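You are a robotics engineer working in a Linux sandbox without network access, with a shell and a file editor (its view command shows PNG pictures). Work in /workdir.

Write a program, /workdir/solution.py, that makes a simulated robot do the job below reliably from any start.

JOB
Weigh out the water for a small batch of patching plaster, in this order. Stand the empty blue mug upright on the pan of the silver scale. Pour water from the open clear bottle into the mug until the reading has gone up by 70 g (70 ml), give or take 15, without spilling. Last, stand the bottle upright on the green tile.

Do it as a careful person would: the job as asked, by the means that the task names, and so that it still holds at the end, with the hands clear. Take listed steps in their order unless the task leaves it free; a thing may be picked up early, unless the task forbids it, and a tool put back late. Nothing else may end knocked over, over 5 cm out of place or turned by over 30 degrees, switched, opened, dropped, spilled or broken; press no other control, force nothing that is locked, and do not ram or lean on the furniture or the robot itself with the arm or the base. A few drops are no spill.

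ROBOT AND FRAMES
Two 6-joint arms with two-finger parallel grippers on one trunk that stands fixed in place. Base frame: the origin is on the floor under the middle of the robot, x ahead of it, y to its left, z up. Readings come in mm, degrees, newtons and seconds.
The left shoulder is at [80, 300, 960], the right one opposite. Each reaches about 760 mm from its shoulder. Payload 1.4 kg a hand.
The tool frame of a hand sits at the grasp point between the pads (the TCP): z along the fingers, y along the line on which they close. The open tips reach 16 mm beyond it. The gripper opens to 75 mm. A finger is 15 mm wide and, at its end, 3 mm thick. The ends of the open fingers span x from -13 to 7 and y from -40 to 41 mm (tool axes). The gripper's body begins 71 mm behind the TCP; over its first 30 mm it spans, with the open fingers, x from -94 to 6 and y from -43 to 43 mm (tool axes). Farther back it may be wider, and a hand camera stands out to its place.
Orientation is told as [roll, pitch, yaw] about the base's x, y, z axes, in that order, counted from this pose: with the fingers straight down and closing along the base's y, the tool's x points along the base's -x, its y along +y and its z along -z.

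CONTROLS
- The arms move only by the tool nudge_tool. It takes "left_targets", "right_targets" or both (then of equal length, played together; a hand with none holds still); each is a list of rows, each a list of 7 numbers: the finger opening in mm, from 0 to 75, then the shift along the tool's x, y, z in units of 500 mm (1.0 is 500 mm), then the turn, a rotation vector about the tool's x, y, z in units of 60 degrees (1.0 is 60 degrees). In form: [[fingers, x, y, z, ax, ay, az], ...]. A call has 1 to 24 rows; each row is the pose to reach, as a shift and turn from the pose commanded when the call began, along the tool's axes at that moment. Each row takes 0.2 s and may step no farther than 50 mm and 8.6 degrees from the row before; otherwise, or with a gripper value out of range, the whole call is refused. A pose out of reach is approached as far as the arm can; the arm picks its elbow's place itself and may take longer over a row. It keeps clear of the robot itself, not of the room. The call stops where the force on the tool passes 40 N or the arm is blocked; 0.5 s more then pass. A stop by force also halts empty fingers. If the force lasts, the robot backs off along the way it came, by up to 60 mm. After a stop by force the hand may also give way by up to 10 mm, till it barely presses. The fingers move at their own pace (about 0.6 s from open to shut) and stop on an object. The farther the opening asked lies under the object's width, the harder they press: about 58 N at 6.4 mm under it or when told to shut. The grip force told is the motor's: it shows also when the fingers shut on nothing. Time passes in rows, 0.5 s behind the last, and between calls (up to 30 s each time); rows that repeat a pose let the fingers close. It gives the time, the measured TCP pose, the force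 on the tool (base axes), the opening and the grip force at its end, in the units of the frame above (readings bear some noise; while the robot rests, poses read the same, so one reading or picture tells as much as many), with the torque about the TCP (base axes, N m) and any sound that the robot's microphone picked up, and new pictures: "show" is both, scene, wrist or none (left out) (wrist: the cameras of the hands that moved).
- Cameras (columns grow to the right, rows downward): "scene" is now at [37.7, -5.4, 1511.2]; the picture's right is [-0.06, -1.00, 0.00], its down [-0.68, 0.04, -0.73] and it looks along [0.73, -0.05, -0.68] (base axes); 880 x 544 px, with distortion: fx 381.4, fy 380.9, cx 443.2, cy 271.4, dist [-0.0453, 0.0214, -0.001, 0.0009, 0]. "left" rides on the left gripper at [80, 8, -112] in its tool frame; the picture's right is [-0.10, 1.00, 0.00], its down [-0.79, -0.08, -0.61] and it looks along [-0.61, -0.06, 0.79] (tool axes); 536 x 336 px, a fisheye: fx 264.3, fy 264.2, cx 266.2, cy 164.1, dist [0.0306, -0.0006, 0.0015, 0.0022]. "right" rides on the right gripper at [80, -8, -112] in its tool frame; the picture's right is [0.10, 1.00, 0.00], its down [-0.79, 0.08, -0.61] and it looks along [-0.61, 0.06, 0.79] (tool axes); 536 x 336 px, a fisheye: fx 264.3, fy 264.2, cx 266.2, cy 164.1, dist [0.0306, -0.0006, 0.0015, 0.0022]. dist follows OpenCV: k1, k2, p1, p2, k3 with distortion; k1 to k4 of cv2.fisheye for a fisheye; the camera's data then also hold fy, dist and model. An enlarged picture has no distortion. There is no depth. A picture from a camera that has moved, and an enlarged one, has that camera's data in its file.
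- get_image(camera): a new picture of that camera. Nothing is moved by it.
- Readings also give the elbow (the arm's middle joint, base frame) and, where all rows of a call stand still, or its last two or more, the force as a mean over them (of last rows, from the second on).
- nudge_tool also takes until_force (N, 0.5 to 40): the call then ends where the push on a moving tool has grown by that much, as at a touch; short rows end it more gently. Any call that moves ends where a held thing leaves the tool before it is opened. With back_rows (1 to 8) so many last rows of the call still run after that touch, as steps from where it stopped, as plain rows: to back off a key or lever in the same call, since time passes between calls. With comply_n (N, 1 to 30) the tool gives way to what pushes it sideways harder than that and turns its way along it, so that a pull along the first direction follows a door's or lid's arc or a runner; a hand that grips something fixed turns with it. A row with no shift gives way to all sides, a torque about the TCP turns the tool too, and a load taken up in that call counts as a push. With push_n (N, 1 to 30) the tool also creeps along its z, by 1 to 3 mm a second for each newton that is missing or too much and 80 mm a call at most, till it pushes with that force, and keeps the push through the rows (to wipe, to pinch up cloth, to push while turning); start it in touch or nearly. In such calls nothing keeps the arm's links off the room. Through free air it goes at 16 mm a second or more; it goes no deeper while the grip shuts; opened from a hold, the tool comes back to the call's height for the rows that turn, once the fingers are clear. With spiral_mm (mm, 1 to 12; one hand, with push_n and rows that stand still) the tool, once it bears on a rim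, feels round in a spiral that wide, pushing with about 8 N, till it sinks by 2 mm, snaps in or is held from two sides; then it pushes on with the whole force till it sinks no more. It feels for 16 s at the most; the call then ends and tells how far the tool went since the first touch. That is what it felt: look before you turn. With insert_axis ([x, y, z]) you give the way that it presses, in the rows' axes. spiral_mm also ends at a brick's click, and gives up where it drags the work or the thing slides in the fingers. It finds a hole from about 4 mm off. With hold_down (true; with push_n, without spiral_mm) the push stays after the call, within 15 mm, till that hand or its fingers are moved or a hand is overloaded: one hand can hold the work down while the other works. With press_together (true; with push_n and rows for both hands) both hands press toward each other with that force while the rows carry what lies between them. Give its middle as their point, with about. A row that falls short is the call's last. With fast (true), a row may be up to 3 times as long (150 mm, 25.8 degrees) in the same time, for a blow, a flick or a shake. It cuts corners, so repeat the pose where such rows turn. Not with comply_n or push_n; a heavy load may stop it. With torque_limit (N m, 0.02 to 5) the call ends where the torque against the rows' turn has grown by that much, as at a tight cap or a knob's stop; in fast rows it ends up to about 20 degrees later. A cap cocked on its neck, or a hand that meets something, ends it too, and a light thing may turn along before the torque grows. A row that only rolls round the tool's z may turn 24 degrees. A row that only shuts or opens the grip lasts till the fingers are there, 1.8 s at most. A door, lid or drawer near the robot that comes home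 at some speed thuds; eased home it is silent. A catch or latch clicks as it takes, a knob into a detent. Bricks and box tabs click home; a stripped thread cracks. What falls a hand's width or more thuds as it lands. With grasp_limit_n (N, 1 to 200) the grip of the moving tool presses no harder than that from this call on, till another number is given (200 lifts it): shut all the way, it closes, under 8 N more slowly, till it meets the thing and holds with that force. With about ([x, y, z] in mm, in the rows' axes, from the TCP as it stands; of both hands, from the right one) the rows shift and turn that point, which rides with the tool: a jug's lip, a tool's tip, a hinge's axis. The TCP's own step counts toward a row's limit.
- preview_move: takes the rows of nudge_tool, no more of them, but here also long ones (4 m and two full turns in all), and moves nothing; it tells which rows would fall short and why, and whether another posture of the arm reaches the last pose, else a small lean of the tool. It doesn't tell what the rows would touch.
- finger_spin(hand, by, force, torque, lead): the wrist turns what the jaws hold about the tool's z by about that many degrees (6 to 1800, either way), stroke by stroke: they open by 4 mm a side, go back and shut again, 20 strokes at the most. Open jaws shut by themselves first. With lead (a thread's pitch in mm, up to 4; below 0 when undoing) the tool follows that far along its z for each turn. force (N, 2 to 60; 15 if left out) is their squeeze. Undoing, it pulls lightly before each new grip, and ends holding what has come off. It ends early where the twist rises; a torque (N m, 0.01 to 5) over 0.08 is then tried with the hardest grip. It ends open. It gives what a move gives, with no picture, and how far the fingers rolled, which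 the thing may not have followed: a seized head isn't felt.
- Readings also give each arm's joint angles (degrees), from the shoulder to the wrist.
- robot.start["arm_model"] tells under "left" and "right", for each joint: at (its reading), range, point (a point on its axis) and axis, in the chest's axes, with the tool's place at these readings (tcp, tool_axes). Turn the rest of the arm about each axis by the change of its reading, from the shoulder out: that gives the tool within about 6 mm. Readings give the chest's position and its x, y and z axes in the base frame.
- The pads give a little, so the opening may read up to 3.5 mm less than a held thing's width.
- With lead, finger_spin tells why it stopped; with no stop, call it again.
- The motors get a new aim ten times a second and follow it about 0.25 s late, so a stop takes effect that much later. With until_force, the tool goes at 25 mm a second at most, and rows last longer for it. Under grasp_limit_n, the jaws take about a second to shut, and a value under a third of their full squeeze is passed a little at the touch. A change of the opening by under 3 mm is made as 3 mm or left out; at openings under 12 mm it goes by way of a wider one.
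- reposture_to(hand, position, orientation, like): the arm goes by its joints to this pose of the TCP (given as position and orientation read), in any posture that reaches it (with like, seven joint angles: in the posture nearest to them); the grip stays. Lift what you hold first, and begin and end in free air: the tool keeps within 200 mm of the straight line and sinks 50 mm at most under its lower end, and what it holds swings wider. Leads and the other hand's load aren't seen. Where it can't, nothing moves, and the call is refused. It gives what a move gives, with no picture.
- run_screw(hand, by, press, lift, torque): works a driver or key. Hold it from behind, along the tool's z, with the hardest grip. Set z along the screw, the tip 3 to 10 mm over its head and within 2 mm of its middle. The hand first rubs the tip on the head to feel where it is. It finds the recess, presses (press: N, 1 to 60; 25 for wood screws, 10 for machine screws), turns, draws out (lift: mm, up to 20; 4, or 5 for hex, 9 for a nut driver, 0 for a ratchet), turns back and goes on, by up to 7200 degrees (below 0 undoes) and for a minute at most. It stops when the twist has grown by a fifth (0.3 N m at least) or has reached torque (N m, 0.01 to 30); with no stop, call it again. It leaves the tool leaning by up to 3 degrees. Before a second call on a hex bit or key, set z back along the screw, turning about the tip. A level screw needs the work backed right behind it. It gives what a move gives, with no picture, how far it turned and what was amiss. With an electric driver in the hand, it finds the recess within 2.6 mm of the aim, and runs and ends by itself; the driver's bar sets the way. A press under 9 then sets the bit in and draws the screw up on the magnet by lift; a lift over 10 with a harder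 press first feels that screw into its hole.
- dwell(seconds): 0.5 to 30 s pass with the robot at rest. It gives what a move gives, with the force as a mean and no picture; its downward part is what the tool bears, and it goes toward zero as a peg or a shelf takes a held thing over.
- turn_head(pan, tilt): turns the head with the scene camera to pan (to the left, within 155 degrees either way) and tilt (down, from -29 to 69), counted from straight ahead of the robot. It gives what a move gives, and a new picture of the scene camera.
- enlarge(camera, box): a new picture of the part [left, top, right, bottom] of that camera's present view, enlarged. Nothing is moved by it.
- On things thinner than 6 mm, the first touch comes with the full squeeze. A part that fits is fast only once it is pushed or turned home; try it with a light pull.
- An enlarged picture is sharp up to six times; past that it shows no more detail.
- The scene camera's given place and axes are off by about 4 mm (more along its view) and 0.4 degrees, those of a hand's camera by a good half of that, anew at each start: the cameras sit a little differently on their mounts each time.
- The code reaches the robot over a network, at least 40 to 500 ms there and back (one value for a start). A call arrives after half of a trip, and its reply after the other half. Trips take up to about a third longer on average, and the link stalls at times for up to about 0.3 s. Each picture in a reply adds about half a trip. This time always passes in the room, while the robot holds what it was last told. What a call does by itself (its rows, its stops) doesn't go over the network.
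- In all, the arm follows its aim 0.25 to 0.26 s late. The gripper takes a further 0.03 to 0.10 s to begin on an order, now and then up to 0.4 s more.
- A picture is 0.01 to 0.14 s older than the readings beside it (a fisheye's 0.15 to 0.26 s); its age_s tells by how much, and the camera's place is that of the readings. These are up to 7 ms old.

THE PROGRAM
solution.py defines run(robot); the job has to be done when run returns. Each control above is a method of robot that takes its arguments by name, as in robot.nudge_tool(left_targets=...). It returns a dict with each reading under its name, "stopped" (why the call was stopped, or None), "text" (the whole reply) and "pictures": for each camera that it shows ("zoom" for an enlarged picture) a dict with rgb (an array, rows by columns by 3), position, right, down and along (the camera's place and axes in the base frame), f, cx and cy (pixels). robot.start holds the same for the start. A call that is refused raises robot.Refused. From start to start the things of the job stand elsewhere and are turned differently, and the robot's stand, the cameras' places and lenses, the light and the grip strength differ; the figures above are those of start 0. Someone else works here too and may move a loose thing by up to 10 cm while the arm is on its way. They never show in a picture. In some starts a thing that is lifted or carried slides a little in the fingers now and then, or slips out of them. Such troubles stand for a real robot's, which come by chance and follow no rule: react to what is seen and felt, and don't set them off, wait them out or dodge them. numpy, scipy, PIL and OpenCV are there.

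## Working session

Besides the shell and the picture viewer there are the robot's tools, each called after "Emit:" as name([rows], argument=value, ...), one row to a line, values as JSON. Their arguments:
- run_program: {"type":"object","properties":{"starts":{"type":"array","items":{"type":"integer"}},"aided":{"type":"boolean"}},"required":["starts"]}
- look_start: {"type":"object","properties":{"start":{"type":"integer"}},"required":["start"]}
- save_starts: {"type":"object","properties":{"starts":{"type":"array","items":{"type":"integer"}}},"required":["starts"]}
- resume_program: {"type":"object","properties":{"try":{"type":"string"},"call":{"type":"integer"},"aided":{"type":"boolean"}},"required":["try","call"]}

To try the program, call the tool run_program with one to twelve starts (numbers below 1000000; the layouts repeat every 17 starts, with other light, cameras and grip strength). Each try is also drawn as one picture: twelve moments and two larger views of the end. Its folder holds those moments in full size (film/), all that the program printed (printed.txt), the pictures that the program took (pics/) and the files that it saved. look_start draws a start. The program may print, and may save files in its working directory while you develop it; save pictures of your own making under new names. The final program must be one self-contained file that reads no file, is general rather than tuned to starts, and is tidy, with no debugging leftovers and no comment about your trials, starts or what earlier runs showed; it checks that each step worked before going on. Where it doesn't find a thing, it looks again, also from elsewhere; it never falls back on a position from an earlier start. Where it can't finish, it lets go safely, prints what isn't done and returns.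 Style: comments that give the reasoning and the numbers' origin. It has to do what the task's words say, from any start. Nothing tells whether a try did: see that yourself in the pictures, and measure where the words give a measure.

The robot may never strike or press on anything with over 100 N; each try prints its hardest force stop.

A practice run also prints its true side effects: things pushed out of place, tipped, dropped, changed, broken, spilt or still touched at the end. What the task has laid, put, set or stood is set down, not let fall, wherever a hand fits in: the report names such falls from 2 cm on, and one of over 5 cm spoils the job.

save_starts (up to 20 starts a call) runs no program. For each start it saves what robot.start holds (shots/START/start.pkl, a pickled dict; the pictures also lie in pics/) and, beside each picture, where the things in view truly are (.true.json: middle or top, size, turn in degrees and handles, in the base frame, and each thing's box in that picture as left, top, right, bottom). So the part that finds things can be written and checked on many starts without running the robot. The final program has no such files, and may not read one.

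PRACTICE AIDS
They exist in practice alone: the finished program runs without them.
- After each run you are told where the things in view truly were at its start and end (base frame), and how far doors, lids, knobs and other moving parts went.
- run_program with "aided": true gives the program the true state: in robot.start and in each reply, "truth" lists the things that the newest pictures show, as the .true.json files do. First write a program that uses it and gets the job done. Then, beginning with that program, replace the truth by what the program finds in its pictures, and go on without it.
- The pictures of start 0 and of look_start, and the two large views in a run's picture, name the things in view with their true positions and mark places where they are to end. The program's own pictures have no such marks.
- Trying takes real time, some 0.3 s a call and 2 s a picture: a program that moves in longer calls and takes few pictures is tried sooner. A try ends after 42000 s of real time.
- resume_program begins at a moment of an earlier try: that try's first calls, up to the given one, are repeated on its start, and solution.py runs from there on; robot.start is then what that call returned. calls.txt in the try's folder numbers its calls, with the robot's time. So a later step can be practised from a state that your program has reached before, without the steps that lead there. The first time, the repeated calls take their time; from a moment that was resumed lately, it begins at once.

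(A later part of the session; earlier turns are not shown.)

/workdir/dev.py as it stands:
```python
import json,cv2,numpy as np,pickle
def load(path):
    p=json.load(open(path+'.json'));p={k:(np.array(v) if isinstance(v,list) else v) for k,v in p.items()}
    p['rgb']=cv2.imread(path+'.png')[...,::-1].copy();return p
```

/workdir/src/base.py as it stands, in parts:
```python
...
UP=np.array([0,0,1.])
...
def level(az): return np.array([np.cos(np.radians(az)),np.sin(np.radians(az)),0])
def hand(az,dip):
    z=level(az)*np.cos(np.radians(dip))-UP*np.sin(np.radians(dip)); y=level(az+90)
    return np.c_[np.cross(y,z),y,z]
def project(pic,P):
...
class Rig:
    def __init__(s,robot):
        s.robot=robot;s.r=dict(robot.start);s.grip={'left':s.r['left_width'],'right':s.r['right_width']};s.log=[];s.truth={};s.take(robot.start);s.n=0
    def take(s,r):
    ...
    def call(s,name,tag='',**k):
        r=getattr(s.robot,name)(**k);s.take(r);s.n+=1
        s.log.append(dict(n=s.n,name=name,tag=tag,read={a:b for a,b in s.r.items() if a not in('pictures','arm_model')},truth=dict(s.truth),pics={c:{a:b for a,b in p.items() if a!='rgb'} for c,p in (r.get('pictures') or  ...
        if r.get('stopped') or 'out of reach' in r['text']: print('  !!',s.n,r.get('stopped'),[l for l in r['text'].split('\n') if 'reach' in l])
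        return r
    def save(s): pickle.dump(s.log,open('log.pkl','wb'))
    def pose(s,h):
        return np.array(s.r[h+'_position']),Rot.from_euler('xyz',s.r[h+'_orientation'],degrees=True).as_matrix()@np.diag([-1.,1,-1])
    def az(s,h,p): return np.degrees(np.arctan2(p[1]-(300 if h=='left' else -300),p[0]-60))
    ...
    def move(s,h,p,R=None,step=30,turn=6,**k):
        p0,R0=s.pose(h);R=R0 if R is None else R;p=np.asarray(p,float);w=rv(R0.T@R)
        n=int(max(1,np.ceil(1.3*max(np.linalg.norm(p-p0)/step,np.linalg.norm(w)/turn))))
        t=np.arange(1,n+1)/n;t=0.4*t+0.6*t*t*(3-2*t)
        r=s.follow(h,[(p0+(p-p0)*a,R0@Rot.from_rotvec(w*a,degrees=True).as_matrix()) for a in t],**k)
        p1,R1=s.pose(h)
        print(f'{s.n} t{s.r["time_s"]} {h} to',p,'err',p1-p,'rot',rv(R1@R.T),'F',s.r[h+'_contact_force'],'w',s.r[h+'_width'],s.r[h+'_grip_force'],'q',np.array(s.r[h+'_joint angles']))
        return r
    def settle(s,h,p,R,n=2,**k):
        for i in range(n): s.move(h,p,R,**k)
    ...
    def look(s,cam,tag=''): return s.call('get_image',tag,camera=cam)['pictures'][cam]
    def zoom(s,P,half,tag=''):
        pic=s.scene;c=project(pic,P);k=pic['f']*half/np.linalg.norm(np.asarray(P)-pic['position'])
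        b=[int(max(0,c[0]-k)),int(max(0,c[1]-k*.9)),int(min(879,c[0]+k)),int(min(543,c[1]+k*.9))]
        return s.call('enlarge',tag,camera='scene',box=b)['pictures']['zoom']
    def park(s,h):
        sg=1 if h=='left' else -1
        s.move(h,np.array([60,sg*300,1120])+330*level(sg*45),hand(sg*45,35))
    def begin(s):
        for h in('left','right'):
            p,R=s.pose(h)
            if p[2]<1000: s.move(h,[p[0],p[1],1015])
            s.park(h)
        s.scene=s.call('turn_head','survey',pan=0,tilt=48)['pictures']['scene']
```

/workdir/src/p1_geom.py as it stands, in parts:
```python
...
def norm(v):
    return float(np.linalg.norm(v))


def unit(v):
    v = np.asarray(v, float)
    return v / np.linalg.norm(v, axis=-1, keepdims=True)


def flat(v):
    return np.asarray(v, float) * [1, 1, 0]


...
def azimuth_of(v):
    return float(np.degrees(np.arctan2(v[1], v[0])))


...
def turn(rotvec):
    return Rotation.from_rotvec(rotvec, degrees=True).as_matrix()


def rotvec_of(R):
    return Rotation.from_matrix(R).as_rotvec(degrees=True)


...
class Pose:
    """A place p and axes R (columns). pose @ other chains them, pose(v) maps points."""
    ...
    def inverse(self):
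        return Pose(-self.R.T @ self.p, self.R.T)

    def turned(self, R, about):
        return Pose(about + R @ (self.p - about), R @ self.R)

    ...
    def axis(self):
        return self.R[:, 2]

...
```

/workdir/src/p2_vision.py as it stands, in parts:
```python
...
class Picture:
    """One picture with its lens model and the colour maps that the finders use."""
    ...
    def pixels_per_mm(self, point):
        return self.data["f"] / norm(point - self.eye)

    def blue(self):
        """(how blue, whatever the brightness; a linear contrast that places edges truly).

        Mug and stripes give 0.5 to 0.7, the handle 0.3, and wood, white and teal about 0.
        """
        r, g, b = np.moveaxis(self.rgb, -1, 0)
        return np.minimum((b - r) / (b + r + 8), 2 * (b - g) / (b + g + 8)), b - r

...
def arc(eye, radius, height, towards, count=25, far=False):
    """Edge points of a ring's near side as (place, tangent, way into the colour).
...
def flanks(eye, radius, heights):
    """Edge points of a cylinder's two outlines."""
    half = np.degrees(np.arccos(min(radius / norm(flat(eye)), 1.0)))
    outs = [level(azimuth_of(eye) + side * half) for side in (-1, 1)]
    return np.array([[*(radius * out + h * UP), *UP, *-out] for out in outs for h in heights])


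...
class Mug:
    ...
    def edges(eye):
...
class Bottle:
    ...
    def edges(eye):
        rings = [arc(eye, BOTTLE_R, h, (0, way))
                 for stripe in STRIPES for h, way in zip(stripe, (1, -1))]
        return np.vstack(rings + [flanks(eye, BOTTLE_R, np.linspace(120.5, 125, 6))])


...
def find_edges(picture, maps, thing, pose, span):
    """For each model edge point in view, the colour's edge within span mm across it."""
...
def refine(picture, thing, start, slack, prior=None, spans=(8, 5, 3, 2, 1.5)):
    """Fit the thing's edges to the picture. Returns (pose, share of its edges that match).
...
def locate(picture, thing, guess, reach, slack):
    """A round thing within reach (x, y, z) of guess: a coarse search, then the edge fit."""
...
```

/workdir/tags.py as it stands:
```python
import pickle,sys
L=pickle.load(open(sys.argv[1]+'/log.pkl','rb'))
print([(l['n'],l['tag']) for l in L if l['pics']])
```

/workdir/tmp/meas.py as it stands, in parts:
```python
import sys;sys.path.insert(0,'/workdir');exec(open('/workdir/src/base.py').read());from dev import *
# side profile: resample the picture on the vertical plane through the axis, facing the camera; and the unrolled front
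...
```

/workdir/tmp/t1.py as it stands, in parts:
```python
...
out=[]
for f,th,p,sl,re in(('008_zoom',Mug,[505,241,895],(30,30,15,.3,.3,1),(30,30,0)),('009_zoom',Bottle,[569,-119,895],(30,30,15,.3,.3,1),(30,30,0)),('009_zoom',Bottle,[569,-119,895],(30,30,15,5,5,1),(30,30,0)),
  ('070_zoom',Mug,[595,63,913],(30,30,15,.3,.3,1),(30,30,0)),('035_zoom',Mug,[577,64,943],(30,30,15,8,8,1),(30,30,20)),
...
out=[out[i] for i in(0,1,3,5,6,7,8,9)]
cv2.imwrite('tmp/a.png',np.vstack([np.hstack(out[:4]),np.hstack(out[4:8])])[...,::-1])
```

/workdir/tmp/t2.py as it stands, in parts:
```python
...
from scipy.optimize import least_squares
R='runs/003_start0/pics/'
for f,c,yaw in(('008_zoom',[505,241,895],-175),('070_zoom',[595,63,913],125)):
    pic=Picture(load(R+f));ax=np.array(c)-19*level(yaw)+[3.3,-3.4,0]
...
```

```bash
cd /workdir; python3 - <<'E'
s=open('src/base.py').read()
s=s.replace("{a:b for a,b in p.items() if a!='rgb'}","{a:(b if a!='rgb' else cv2.imencode('.png',b)[1]) for a,b in p.items()}")
open('src/base.py','w').write(s)
E
cat >> dev.py <<'E'
def log(run):
    L=pickle.load(open(run+'/log.pkl','rb'))
    return L
def pic_of(l):
    p=dict(next(iter(l['pics'].values())));p['rgb']=cv2.imdecode(p['rgb'],1);return p
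def sheet(ims,cols,w,out='tmp/a.png',labels=None):
    o=[]
    for i,im in enumerate(ims):
        s=w/im.shape[1];im=cv2.resize(np.ascontiguousarray(im).astype(np.uint8),(w,int(im.shape[0]*s)),interpolation=cv2.INTER_AREA if s<1 else cv2.INTER_CUBIC)
        if labels: cv2.putText(im,str(labels[i]),(3,12),0,0.42,(0,0,0),3);cv2.putText(im,str(labels[i]),(3,12),0,0.42,(255,255,0),1)
        o.append(im)
    rows=[]
    for i in range(0,len(o),cols):
        r=o[i:i+cols];h=max(x.shape[0] for x in r);r=[np.pad(x,((0,h-x.shape[0]),(0,0),(0,0))) for x in r]
        r+=[np.zeros((h,w,3),np.uint8)]*(cols-len(r));rows.append(np.hstack(r))
    cv2.imwrite(out,np.vstack(rows)[...,::-1])
def draw(pic,thing,pose,k=2,crop=None):
    im=cv2.resize(pic.data['rgb'],None,fx=k,fy=k,interpolation=cv2.INTER_CUBIC)
    r=thing.edges(pose.inverse()(pic.eye))
    for q in (pic.project(pose(r[:,:3]))+.5)*k-.5: cv2.circle(im,tuple((np.clip(q,-1e4,1e4)*16).round().astype(int)),16,(255,0,0),-1,cv2.LINE_AA,4)
    if crop:
        h=int(crop*pic.pixels_per_mm(pose(thing.middle))*k);c=(pic.project(pose(thing.middle))*k).astype(int);c=np.clip(c,0,im.shape[1::-1])
        im=np.pad(im,((h,h),(h,h),(0,0)))[c[1]:c[1]+2*h,c[0]:c[0]+2*h]
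    return im
E
cat > src/exp2.py <<'E'
def run(robot):
    import builtins;global print
    print=lambda *a,**k:None
    g=Rig(robot)
    try: go(g)
    finally: g.save()
def handzoom(g,h,P,half,tag):
    pic=g.look(h,tag);c=project(pic,P);k=pic['f']*half/np.linalg.norm(np.asarray(P)-pic['position'])
    g.call('enlarge',tag+' zoom',camera=h,box=[int(max(0,c[0]-k)),int(max(0,c[1]-k)),int(min(535,c[0]+k)),int(min(335,c[1]+k))])
def go(g):
    g.begin();T=g.truth
    for n,hf in(('mug',100),('water bottle',120),('wall tile',110),('tint scale',140)): g.zoom(T[n]['centre'],hf,n)
    h='left';m=np.array(T['mug']['centre'])-19*level(T['mug']['yaw']);az=g.az(h,m);R=hand(az,35)
    g.settle(h,np.r_[m[:2],1000]-level(az)*110,R);handzoom(g,h,m,80,'mug far')
    g.move(h,g.pose(h)[0]+UP*70);g.park(h)
    h='right';b=np.array(T['water bottle']['centre']);az=g.az(h,b);R=hand(az,18);grasp=np.r_[b[:2],895+85]
    g.move(h,grasp-level(az)*150+UP*80,R);
    g.settle(h,grasp-level(az)*130+UP*20,R);handzoom(g,h,b,110,'bottle far')
    g.settle(h,grasp-level(az)*70,R);handzoom(g,h,b,110,'bottle near')
E
cat src/base.py src/exp2.py > solution.py
```

```text
(no output)
```

Emit:
run_program(starts=[2,6,7,8], aided=true)

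```text
start 2: the program ran to its end; ended at 32 s after 24 calls; force stops 0; side effects: none; picture: runs/004_start2/film.png
truly, at the start (base frame, mm): mug middle [533.0, 178.0, 942.0], turned 24.0 degrees; tint scale pan top [638.0, -85.0, 913.0], turned -90.0 degrees; water bottle middle [688.0, -240.0, 991.0], turned 3.0 degrees; wall tile middle [579.0, -264.0, 899.0], turned -83.0 degrees; tint scale tare button middle [534.0, -140.0, 914.0], slid to -0.0 (shut 0.0, open 2.0); tint scale middle [620.0, -85.0, 904.0], turned -90.0 degrees; small mixing paddle middle [597.0, -535.0, 908.0], turned -90.0 degrees; middle worktop cabinet drawer middle [744.0, -115.0, 774.0], slid to 0.0 (shut 0.0, open 439.0); left worktop cabinet top drawer middle [743.0, 500.0, 773.0], slid to 0.0 (shut 0.0, open 439.0)
truly, at the end (base frame, mm): mug middle [533.0, 178.0, 942.0], turned 24.0 degrees; tint scale pan top [638.0, -85.0, 913.0], turned -90.0 degrees; water bottle middle [688.0, -240.0, 991.0], turned 3.0 degrees; wall tile middle [579.0, -264.0, 899.0], turned -83.0 degrees; tint scale tare button middle [534.0, -140.0, 914.0], slid to -0.0 (shut 0.0, open 2.0); water bottle cap middle [600.0, -385.0, 901.0], turned -90.0 degrees; tint scale middle [620.0, -85.0, 904.0], turned -90.0 degrees; backsplash sample middle [820.0, -115.0, 940.0], turned -90.0 degrees; middle worktop cabinet drawer middle [744.0, -115.0, 774.0], slid to 0.0 (shut 0.0, open 439.0); small mixing paddle middle [597.0, -535.0, 908.0], turned -90.0 degrees; proud black screw middle [820.0, -460.0, 948.0], slid to 0.0 (shut 0.0, open 21.0); proud brass screw middle [820.0, -530.0, 948.0], slid to 0.0 (shut 0.0, open 21.0); moisture meter switch middle [1013.0, -166.0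, 927.0], slid to 0.0 (shut 0.0, open 14.0); sunk screw middle [820.0, -600.0, 929.0], slid to 18.9 (shut 0.0, open 21.0); moisture meter middle [1022.0, -134.0, 909.0], turned -15.0 degrees; heat gun middle [1065.0, -372.0, 929.0], turned -90.0 degrees
truly, parts that move: tint scale tare button slides from 0 (shut) to 2 (open) mm: -0 at the start, -0 to -0 on the way, -0 at the end; middle worktop cabinet drawer slides from 0 (shut) to 439 (open) mm: 0 at the start, 0 to 0 on the way, 0 at the end; left worktop cabinet top drawer slides from 0 (shut) to 439 (open) mm: 0 at the start, 0 to 0 on the way, 0 at the end; proud black screw slides from 0 (shut) to 21 (open) mm: 0 at the start, 0 to 0 on the way, 0 at the end; proud brass screw slides from 0 (shut) to 21 (open) mm: 0 at the start, 0 to 0 on the way, 0 at the end; sunk screw slides from 0 (shut) to 21 (open) mm: 18.9 at the start, 18.9 to 18.9 on the way, 18.9 at the end; moisture meter switch slides from 0 (shut) to 14 (open) mm: 0 at the start, 0 to 0 on the way, 0 at the end

start 6: the program crashed; ended at 0 s after 1 calls; force stops 0; side effects: none; picture: runs/004_start6/film.png
truly, at the start (base frame, mm): mug middle [576.0, 235.0, 942.0], turned 153.0 degrees; tint scale pan top [585.0, 0.0, 913.0], turned -90.0 degrees; water bottle middle [556.0, -137.0, 991.0], turned 168.0 degrees; wall tile middle [432.0, -297.0, 899.0], turned -178.0 degrees; water bottle cap middle [547.0, -300.0, 901.0], turned -90.0 degrees; small mixing paddle middle [544.0, -450.0, 908.0], turned -90.0 degrees; tint scale tare button middle [481.0, -55.0, 914.0], slid to -0.0 (shut 0.0, open 2.0); tint scale middle [567.0, 0.0, 904.0], turned -90.0 degrees; proud black screw middle [720.0, -310.0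, 948.0], slid to 0.0 (shut 0.0, open 21.0); proud brass screw middle [720.0, -380.0, 948.0], slid to 0.0 (shut 0.0, open 21.0); middle worktop cabinet drawer middle [644.0, 35.0, 774.0], slid to 0.0 (shut 0.0, open 439.0); right worktop cabinet top drawer middle [644.0, -570.0, 774.0], slid to 0.0 (shut 0.0, open 439.0); filled drywall patch middle [750.0, 270.0, 901.0], turned -86.0 degrees
truly, at the end (base frame, mm): mug middle [576.0, 235.0, 942.0], turned 153.0 degrees; tint scale pan top [585.0, 0.0, 913.0], turned -90.0 degrees; water bottle middle [556.0, -137.0, 991.0], turned 168.0 degrees; wall tile middle [432.0, -297.0, 899.0], turned -178.0 degrees; water bottle cap middle [547.0, -300.0, 901.0], turned -90.0 degrees; small mixing paddle middle [544.0, -450.0, 908.0], turned -90.0 degrees; tint scale tare button middle [481.0, -55.0, 914.0], slid to -0.0 (shut 0.0, open 2.0); tint scale middle [567.0, 0.0, 904.0], turned -90.0 degrees; proud black screw middle [720.0, -310.0, 948.0], slid to 0.0 (shut 0.0, open 21.0); proud brass screw middle [720.0, -380.0, 948.0], slid to 0.0 (shut 0.0, open 21.0); middle worktop cabinet drawer middle [644.0, 35.0, 774.0], slid to 0.0 (shut 0.0, open 439.0); right worktop cabinet top drawer middle [644.0, -570.0, 774.0], slid to 0.0 (shut 0.0, open 439.0); filled drywall patch middle [750.0, 270.0, 901.0], turned -86.0 degrees
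truly, parts that move: tint scale tare button slides from 0 (shut) to 2 (open) mm: -0 at the start, -0 to -0 on the way, -0 at the end; proud black screw slides from 0 (shut) to 21 (open) mm: 0 at the start, 0 to 0 on the way, 0 at the end; proud brass screw slides from 0 (shut) to 21 (open) mm: 0 at the start, 0 to 0 on the way, 0 at the end; middle worktop cabinet drawer slides from 0 (shut) to 439 (open) mm: 0 at the start, 0 to 0 on the way, 0 at the end; right worktop cabinet top drawer slides from 0 (shut) to 439 (open) mm: 0 at the start, 0 to 0 on the way, 0 at the end
Traceback (most recent call last):
  File "solution.py", line 80, in run
    try: go(g)
         ~~^^^
  File "solution.py", line 86, in go
    g.begin();T=g.truth
    ~~~~~~~^^
  File "solution.py", line 73, in begin
    if p[2]<1000: s.move(h,[p[0],p[1],1015])
                  ~~~~~~^^^^^^^^^^^^^^^^^^^^
  File "solution.py", line 53, in move
    r=s.follow(h,[(p0+(p-p0)*a,R0@Rot.from_rotvec(w*a,degrees=True).as_matrix()) for a in t],**k)
  File "solution.py", line 45, in follow
    r=s.call('nudge_tool',**{h+'_targets':[[float(x) for x in q] for q in rows]},**k)
  File "solution.py", line 32, in call
    r=getattr(s.robot,name)(**k);s.take(r);s.n+=1
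Refused: 75.1 is not a number from 0 to 75

start 7: the program ran to its end; ended at 32 s after 24 calls; force stops 0; side effects: none; picture: runs/004_start7/film.png
truly, at the start (base frame, mm): mug middle [586.0, 342.0, 942.0], turned -21.0 degrees; tint scale pan top [576.0, 50.0, 913.0], turned -90.0 degrees; water bottle middle [629.0, -121.0, 991.0], turned -110.0 degrees; wall tile middle [414.0, -209.0, 899.0], turned 83.0 degrees; water bottle cap middle [538.0, -250.0, 901.0], turned -90.0 degrees; small mixing paddle middle [535.0, -400.0, 908.0], turned -90.0 degrees; tint scale tare button middle [472.0, -5.0, 914.0], slid to -0.0 (shut 0.0, open 2.0); tint scale middle [558.0, 50.0, 904.0], turned -90.0 degrees; right worktop cabinet top drawer middle [644.0, -520.0, 774.0], slid to 0.0 (shut 0.0, open 439.0); middle worktop cabinet drawer middle [644.0, 85.0, 774.0], slid to 0.0 (shut 0.0, open 439.0); proud brass screw middle [720.0, -330.0, 948.0], slid to 0.0 (shut 0.0, open 21.0); proud black screw middle [720.0, -260.0, 948.0], slid to 0.0 (shut 0.0, open 21.0); filled drywall patch middle [750.0, 320.0, 901.0], turned -86.0 degrees
truly, at the end (base frame, mm): mug middle [586.0, 342.0, 942.0], turned -21.0 degrees; tint scale pan top [576.0, 50.0, 913.0], turned -90.0 degrees; water bottle middle [629.0, -121.0, 991.0], turned -110.0 degrees; wall tile middle [414.0, -209.0, 899.0], turned 83.0 degrees; water bottle cap middle [538.0, -250.0, 901.0], turned -90.0 degrees; tint scale tare button middle [472.0, -5.0, 914.0], slid to -0.0 (shut 0.0, open 2.0); proud black screw middle [720.0, -260.0, 948.0], slid to 0.0 (shut 0.0, open 21.0); tint scale middle [558.0, 50.0, 904.0], turned -90.0 degrees; proud brass screw middle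 [720.0, -330.0, 948.0], slid to 0.0 (shut 0.0, open 21.0); small mixing paddle middle [535.0, -400.0, 908.0], turned -90.0 degrees; backsplash sample middle [758.0, 20.0, 940.0], turned -90.0 degrees; sunk screw middle [720.0, -400.0, 929.0], slid to 18.9 (shut 0.0, open 21.0); middle worktop cabinet drawer middle [644.0, 85.0, 774.0], slid to 0.0 (shut 0.0, open 439.0); heat gun middle [965.0, -172.0, 929.0], turned -90.0 degrees; cork sanding block middle [860.0, -390.0, 910.0], turned -78.0 degrees; moisture meter switch middle [913.0, 34.0, 927.0], slid to 0.0 (shut 0.0, open 14.0)
truly, parts that move: tint scale tare button slides from 0 (shut) to 2 (open) mm: -0 at the start, -0 to -0 on the way, -0 at the end; right worktop cabinet top drawer slides from 0 (shut) to 439 (open) mm: 0 at the start, 0 to 0 on the way, 0 at the end; middle worktop cabinet drawer slides from 0 (shut) to 439 (open) mm: 0 at the start, 0 to 0 on the way, 0 at the end; proud brass screw slides from 0 (shut) to 21 (open) mm: 0 at the start, 0 to 0 on the way, 0 at the end; proud black screw slides from 0 (shut) to 21 (open) mm: 0 at the start, 0 to 0 on the way, 0 at the end; cordless drill direction switch slides from 0 (shut) to 14 (open) mm: 0 at the start, 0 to 0 on the way, 0 at the end; sunk screw slides from 0 (shut) to 21 (open) mm: 18.9 at the start, 18.9 to 18.9 on the way, 18.9 at the end; moisture meter switch slides from 0 (shut) to 14 (open) mm: 0 at the start, 0 to 0 on the way, 0 at the end

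start 8: the program crashed; ended at 0 s after 1 calls; force stops 0; side effects: none; picture: runs/004_start8/film.png
truly, at the start (base frame, mm): mug middle [443.0, 170.0, 942.0], turned -141.0 degrees; tint scale pan top [544.0, 0.0, 913.0], turned -90.0 degrees; water bottle middle [576.0, -259.0, 991.0], turned 174.0 degrees; wall tile middle [418.0, -147.0, 899.0], turned -176.0 degrees; small mixing paddle middle [503.0, -450.0, 908.0], turned -90.0 degrees; water bottle cap middle [506.0, -300.0, 901.0], turned -90.0 degrees; tint scale middle [526.0, 0.0, 904.0], turned -90.0 degrees; tint scale tare button middle [440.0, -55.0, 914.0], slid to -0.0 (shut 0.0, open 2.0); filled drywall patch middle [700.0, 270.0, 901.0], turned -86.0 degrees; cordless drill direction switch middle [634.0, -627.0, 927.0], slid to 0.0 (shut 0.0, open 14.0); proud brass screw middle [670.0, -380.0, 948.0], slid to 0.0 (shut 0.0, open 21.0)
truly, at the end (base frame, mm): mug middle [443.0, 170.0, 942.0], turned -141.0 degrees; tint scale pan top [544.0, 0.0, 913.0], turned -90.0 degrees; water bottle middle [576.0, -259.0, 991.0], turned 174.0 degrees; wall tile middle [418.0, -147.0, 899.0], turned -176.0 degrees; small mixing paddle middle [503.0, -450.0, 908.0], turned -90.0 degrees; water bottle cap middle [506.0, -300.0, 901.0], turned -90.0 degrees; tint scale middle [526.0, 0.0, 904.0], turned -90.0 degrees; tint scale tare button middle [440.0, -55.0, 914.0], slid to -0.0 (shut 0.0, open 2.0); filled drywall patch middle [700.0, 270.0, 901.0], turned -86.0 degrees; cordless drill direction switch middle [634.0, -627.0, 927.0], slid to 0.0 (shut 0.0, open 14.0); proud brass screw middle [670.0, -380.0, 948.0], slid to 0.0 (shut 0.0, open 21.0)
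truly, parts that move: tint scale tare button slides from 0 (shut) to 2 (open) mm: -0 at the start, -0 to -0 on the way, -0 at the end; cordless drill direction switch slides from 0 (shut) to 14 (open) mm: 0 at the start, 0 to 0 on the way, 0 at the end; proud brass screw slides from 0 (shut) to 21 (open) mm: 0 at the start, 0 to 0 on the way, 0 at the end
Traceback (most recent call last):
  File "solution.py", line 80, in run
    try: go(g)
         ~~^^^
  File "solution.py", line 86, in go
    g.begin();T=g.truth
    ~~~~~~~^^
  File "solution.py", line 74, in begin
    s.park(h)
    ~~~~~~^^^
  File "solution.py", line 69, in park
    s.move(h,np.array([60,sg*300,1120])+330*level(sg*45),hand(sg*45,35))
    ~~~~~~^^^^^^^^^^^^^^^^^^^^^^^^^^^^^^^^^^^^^^^^^^^^^^^^^^^^^^^^^^^^^^
  File "solution.py", line 53, in move
    r=s.follow(h,[(p0+(p-p0)*a,R0@Rot.from_rotvec(w*a,degrees=True).as_matrix()) for a in t],**k)
  File "solution.py", line 45, in follow
    r=s.call('nudge_tool',**{h+'_targets':[[float(x) for x in q] for q in rows]},**k)
  File "solution.py", line 32, in call
    r=getattr(s.robot,name)(**k);s.take(r);s.n+=1
Refused: 75.1 is not a number from 0 to 75
```

```bash
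cd /workdir; sed -i "s/s.grip={'left':s.r\['left_width'\],'right':s.r\['right_width'\]}/s.grip={'left':75,'right':75}/" src/base.py
cat > tmp/t3.py <<'E'
import sys,time;sys.path.insert(0,'/workdir');from dev import *
exec(open('src/p1_geom.py').read()+open('src/p2_vision.py').read())
np.set_printoptions(precision=2,suppress=True,linewidth=160)
ims=[]
for r in('runs/004_start2','runs/004_start7'):
    for l in log(r):
        if l['tag'] in('mug far zoom','bottle near zoom','mug'): ims.append(pic_of(l)['rgb'])
sheet(ims,3,560)
E
python3 tmp/t3.py
```

```text
(no output)
```

View /workdir/tmp/a.png

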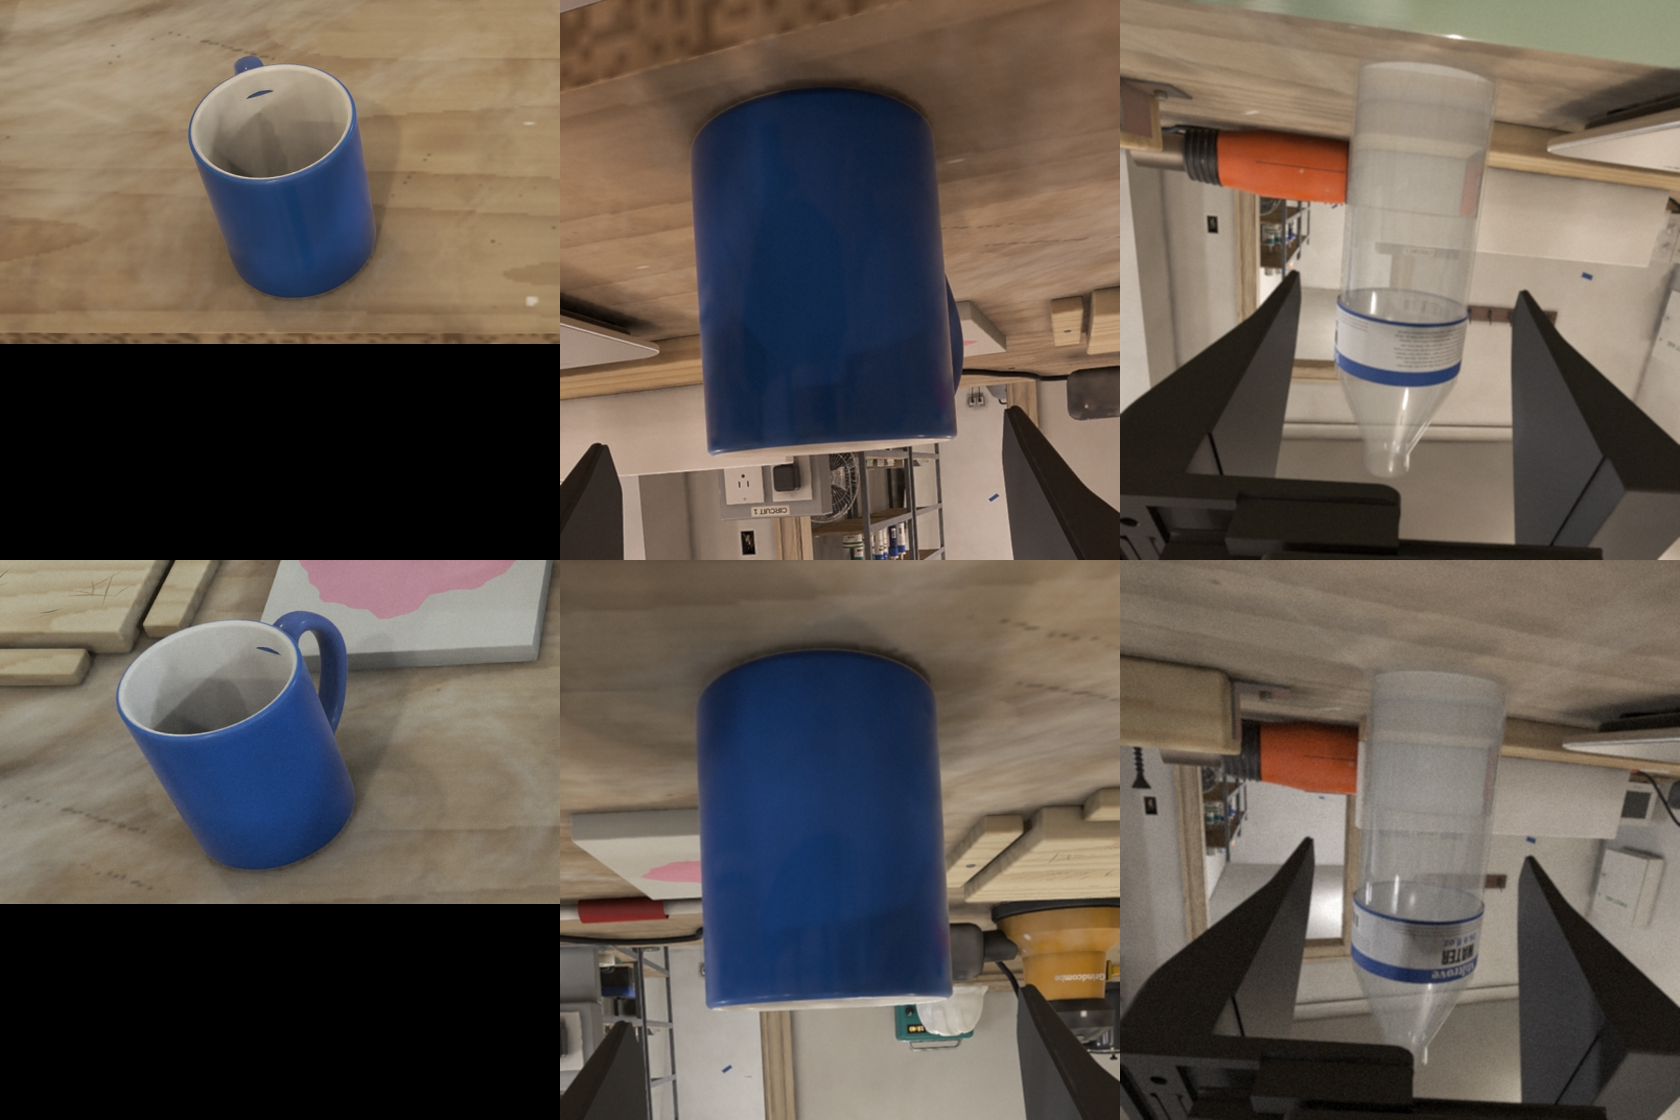

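```bash
cd /workdir; cat > tmp/t4.py <<'E'
import sys,time;sys.path.insert(0,'/workdir');from dev import *
exec(open('src/p1_geom.py').read()+open('src/p2_vision.py').read())
np.set_printoptions(precision=2,suppress=True,linewidth=160)
from scipy.optimize import least_squares
items=[];bott=[]
for r in('runs/004_start2','runs/004_start7'):
    L={l['tag']:l for l in log(r)};T=L['mug']['truth']
    d=np.array(T['tint scale pan']['top'])-[104,0,0]
    dp,q=refine(Picture(pic_of(L['tint scale'])),Display,Pose(d),(30,30,15,.3,.3,10),spans=(12,8,5,3,2,1.5));print('disp',dp.p-d,q)
    t=np.array(T['wall tile']['centre'])+[0,0,4]
    tp,q=refine(Picture(pic_of(L['wall tile'])),Tile,Pose(t,turn(UP*T['wall tile']['yaw'])),(30,30,15,.3,.3,10),spans=(12,8,5,3,2,1.5));print('tile',tp.p-t,q)
    m=np.array(T['mug']['centre'])-19*level(T['mug']['yaw']);m[2]=895
    items+=[(Picture(pic_of(L['mug'])),Pose(m+dp.p-d),True),(Picture(pic_of(L['mug far zoom'])),Pose(m),False)]
    b=np.array(T['water bottle']['centre']);b[2]=895
    bott+=[(Picture(pic_of(L['water bottle'])),Pose(b+dp.p-d),True),(Picture(pic_of(L['bottle near zoom'])),Pose(b),False),(Picture(pic_of(L['bottle far zoom'])),Pose(b),False)]
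R='runs/003_start0/pics/'
for f,c,yaw in(('008_zoom',[505,241,895],-175),('070_zoom',[595,63,913],125)):
    items.append((Picture(load(R+f)),Pose(np.array(c)-19*level(yaw)+[3.3,-3.4,0]),True))
bott.append((Picture(load(R+'009_zoom')),Pose([569+3.3,-119-3.4,895]),True))
def mugedges(s):
    def e(eye):
        parts=[flanks(eye,s[0]+(s[1]-s[0])*(h-10)/80,[h]) for h in np.linspace(10,90,20)]+[arc(eye,s[2],s[3],(-.3,1),12),arc(eye,s[4],s[5],(1,-.5),30)]
        if eye[2]>160: parts.append(arc(eye,s[4],s[5],(1,0),20,True))
        return np.vstack(parts)
    return e
def botedges(s):
    def e(eye):
        return np.vstack([arc(eye,s[0],h,(0,w)) for h,w in zip(s[1:],(1,-1,1,-1))]+[flanks(eye,s[0],np.linspace(120.5,125,6))])
    return e
def calib(items,base,mk,s,s_sig):
    s=np.array(s,float);s0=s.copy();poses=[]
    class T(base): pass
    T.edges=staticmethod(mk(s))
    for pic,g,head in items:
        poses.append(locate(pic,T,g,(8,8,0) if head else (30,30,30),(30,30,1,.3,.3,1) if head else (50,50,30,5,5,1))[0])
    for span in(4,3,2,1.5,1,1):
        T.edges=staticmethod(mk(s));obs=[]
        for (pic,g,head),po in zip(items,poses):
            P,px,n,c=find_edges(pic,T.colour(pic),T,po,span);allp=T.edges(po.inverse()(pic.eye))[:,:3]
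            idx=[np.argmin(np.abs(allp-p).sum(1)) for p in P];obs.append((idx,px,n,po.inverse()(pic.eye)))
        def res(x,show=False):
            out=[(x[:len(s)]-s0)/s_sig*.3]
            for k,((pic,g,head),po,(idx,px,n,eye)) in enumerate(zip(items,poses,obs)):
                q=x[len(s)+5*k:][:5];pp=po.turned(turn(np.r_[q[3:],0]),po(T.middle))+q[:3]
                e=np.sum((pic.project(pp(mk(x[:len(s)])(eye)[idx,:3]))-px)*n,1)/pic.pixels_per_mm(pp(T.middle));out.append(e)
                if head: out.append(np.r_[(pp(T.middle)-g(T.middle))[2]*.4,pp.axis[:2]*57])
                if show: print(head,len(e),'mad %.2f'%np.median(np.abs(e)),pp(T.middle)-g(T.middle),rotvec_of(pp.R))
            return np.concatenate(out)
        x=least_squares(res,np.r_[s,np.zeros(5*len(items))],loss='cauchy',f_scale=span/4).x
        if span==1: res(x,True)
        s=x[:len(s)];poses=[po.turned(turn(np.r_[q[3:],0]),po(T.middle))+q[:3] for po,q in zip(poses,x[len(s):].reshape(-1,5))]
    print('shape',s)
calib(items,Mug,mugedges,[38.3,40.3,37.5,2,38,94.8],np.array([3,3,3,2,3,.2]))
calib(bott,Bottle,botedges,[32.2,96,97.9,119,126.7],np.array([1,1,1,1,.1]))
E
python3 tmp/t4.py | awk '!s[$0]++' | tail -42
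```

```text
disp [ 8.11 -0.65 -1.51] 1.0
tile [ 25.23 -12.24 -19.55] 0.9875
disp [ 5.9   5.96 -0.31] 0.9875
tile [ 8.98  1.94 -2.78] 0.75
True 36 mad 0.08 [ 3.53  4.63 -0.05] [-0.1   0.01 -0.  ]
False 19 mad 0.16 [ 4.44 -7.2  -6.84] [3.27 0.77 0.02]
True 45 mad 0.07 [2.15 4.03 0.13] [ 0.04 -0.21 -0.  ]
False 51 mad 0.15 [ 14.72  -6.24 -10.11] [1.61 4.89 0.  ]
True 38 mad 0.06 [-0.18  4.25  0.06] [-0.31 -0.06 -0.  ]
True 36 mad 0.03 [ 3.77  1.82 -0.1 ] [-0.29 -0.02 -0.  ]
True 36 mad 0.08 [ 3.5   4.6  -0.04] [-0.13  0.02 -0.  ]
False 18 mad 0.14 [ 2.48 -6.6  -6.1 ] [ 3.01 -0.11  0.05]
True 45 mad 0.06 [2.06 4.   0.14] [ 0.02 -0.15 -0.  ]
False 50 mad 0.12 [13.06 -6.12 -9.53] [1.33 4.2  0.  ]
True 38 mad 0.05 [-0.18  4.2   0.04] [-0.38 -0.06 -0.  ]
True 36 mad 0.04 [ 3.71  1.82 -0.09] [-0.28 -0.   -0.  ]
shape [36.1  40.37 36.57 -1.12 38.96 94.81]
True 87 mad 0.01 [ 4.51 -3.36 -0.03] [-0.02 -0.11 -0.  ]
False 69 mad 0.04 [ 3.03 -0.53  1.7 ] [ 0.93 -0.02 -0.  ]
False 84 mad 0.04 [ 3.46 -3.35  0.86] [ 0.87  0.43 -0.  ]
True 87 mad 0.09 [ 5.35 -1.7  -0.05] [-0.1  -0.28 -0.  ]
False 65 mad 0.12 [-5.4   7.55 19.62] [ 0.43 -2.97  0.02]
False 83 mad 0.02 [-4.25  9.68 21.61] [ 0.32 -2.52  0.  ]
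True 80 mad 0.10 [ 5.36 -2.23  0.13] [-0.06  0.02 -0.  ]
True 87 mad 0.01 [ 4.53 -3.35 -0.04] [-0.02 -0.13 -0.  ]
False 69 mad 0.02 [ 3.19 -0.53  1.84] [ 1.   -0.14  0.  ]
False 84 mad 0.08 [ 3.47 -3.4   0.86] [ 0.88  0.43 -0.  ]
True 87 mad 0.09 [ 5.36 -1.7  -0.04] [-0.1  -0.31 -0.  ]
False 64 mad 0.11 [-5.42  7.52 19.62] [ 0.48 -3.01  0.02]
False 83 mad 0.01 [-4.25  9.67 21.59] [ 0.31 -2.47  0.  ]
True 80 mad 0.05 [ 5.39 -2.25  0.12] [-0.09  0.   -0.  ]
shape [ 33.07  96.4   98.34 119.57 126.69]
```

```bash
cd /workdir; cat > tmp/t5.py <<'E'
import sys,time;sys.path.insert(0,'/workdir');from dev import *
exec(open('src/p1_geom.py').read()+open('src/p2_vision.py').read())
np.set_printoptions(precision=2,suppress=True,linewidth=160)
ims=[]
L={l['tag']:l for l in log('runs/004_start2')}
ims.append(pic_of(L['wall tile'])['rgb'][130:400,200:700])
ims.append(pic_of(L['mug'])['rgb'][60:500,220:660])
sheet(ims,2,700)
# profile of the mug from its outline in a side view, with the pose taken from the readings
for r in('runs/004_start2','runs/004_start7'):
    L={l['tag']:l for l in log(r)};pic=Picture(pic_of(L['mug far zoom']));T=L['mug']['truth']
    m=np.array(T['mug']['centre'])-19*level(T['mug']['yaw']);m[2]=895
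    b=pic.blue()[0]>.25;d=pic.data
    print(m-pic.eye)
    for v in range(100,430,30):
        u=np.nonzero(b[v,100:420])[0]+100
        if len(u)<5: continue
        rays=[unit(d['right']*(x-d['cx'])+d['down']*(v-d['cy'])+d['along']*d['f']) for x in(u[0]-.5,u[-1]+.5)]
        az=[azimuth_of(x) for x in rays];D=norm(flat(m-pic.eye));half=abs(az[0]-az[1])/2
        print('  z %.1f r %.2f mid az %.2f'%(pic.eye[2]-895+np.mean([x[2]/norm(flat(x)) for x in rays])*D*np.cos(np.radians(half)),D*np.sin(np.radians(half)),np.mean(az)-azimuth_of(m-pic.eye)))
E
python3 tmp/t5.py
```

```text
[ 233.94  -75.43 -103.8 ]
  z -17.3 r 24.74 mid az 0.14
  z -7.2 r 33.05 mid az -0.78
  z 2.4 r 33.45 mid az -0.89
  z 11.9 r 33.68 mid az -1.20
  z 21.6 r 34.23 mid az -1.27
  z 31.3 r 34.95 mid az -1.31
  z 41.1 r 34.86 mid az -1.16
  z 50.9 r 35.90 mid az -1.35
  z 60.6 r 34.51 mid az -1.34
  z 70.4 r 34.91 mid az -1.54
  z 80.4 r 35.63 mid az -1.19
[ 246.36   14.61 -104.4 ]
  z -17.3 r 23.56 mid az -0.26
  z -6.8 r 34.26 mid az -0.83
  z 2.8 r 34.97 mid az -1.01
  z 12.3 r 35.37 mid az -1.19
  z 21.9 r 35.61 mid az -1.11
  z 31.5 r 35.84 mid az -1.33
  z 41.2 r 36.24 mid az -1.44
  z 50.8 r 36.00 mid az -1.55
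  z 60.5 r 35.91 mid az -1.69
  z 70.4 r 36.15 mid az -1.61
  z 80.2 r 36.72 mid az -1.68
```

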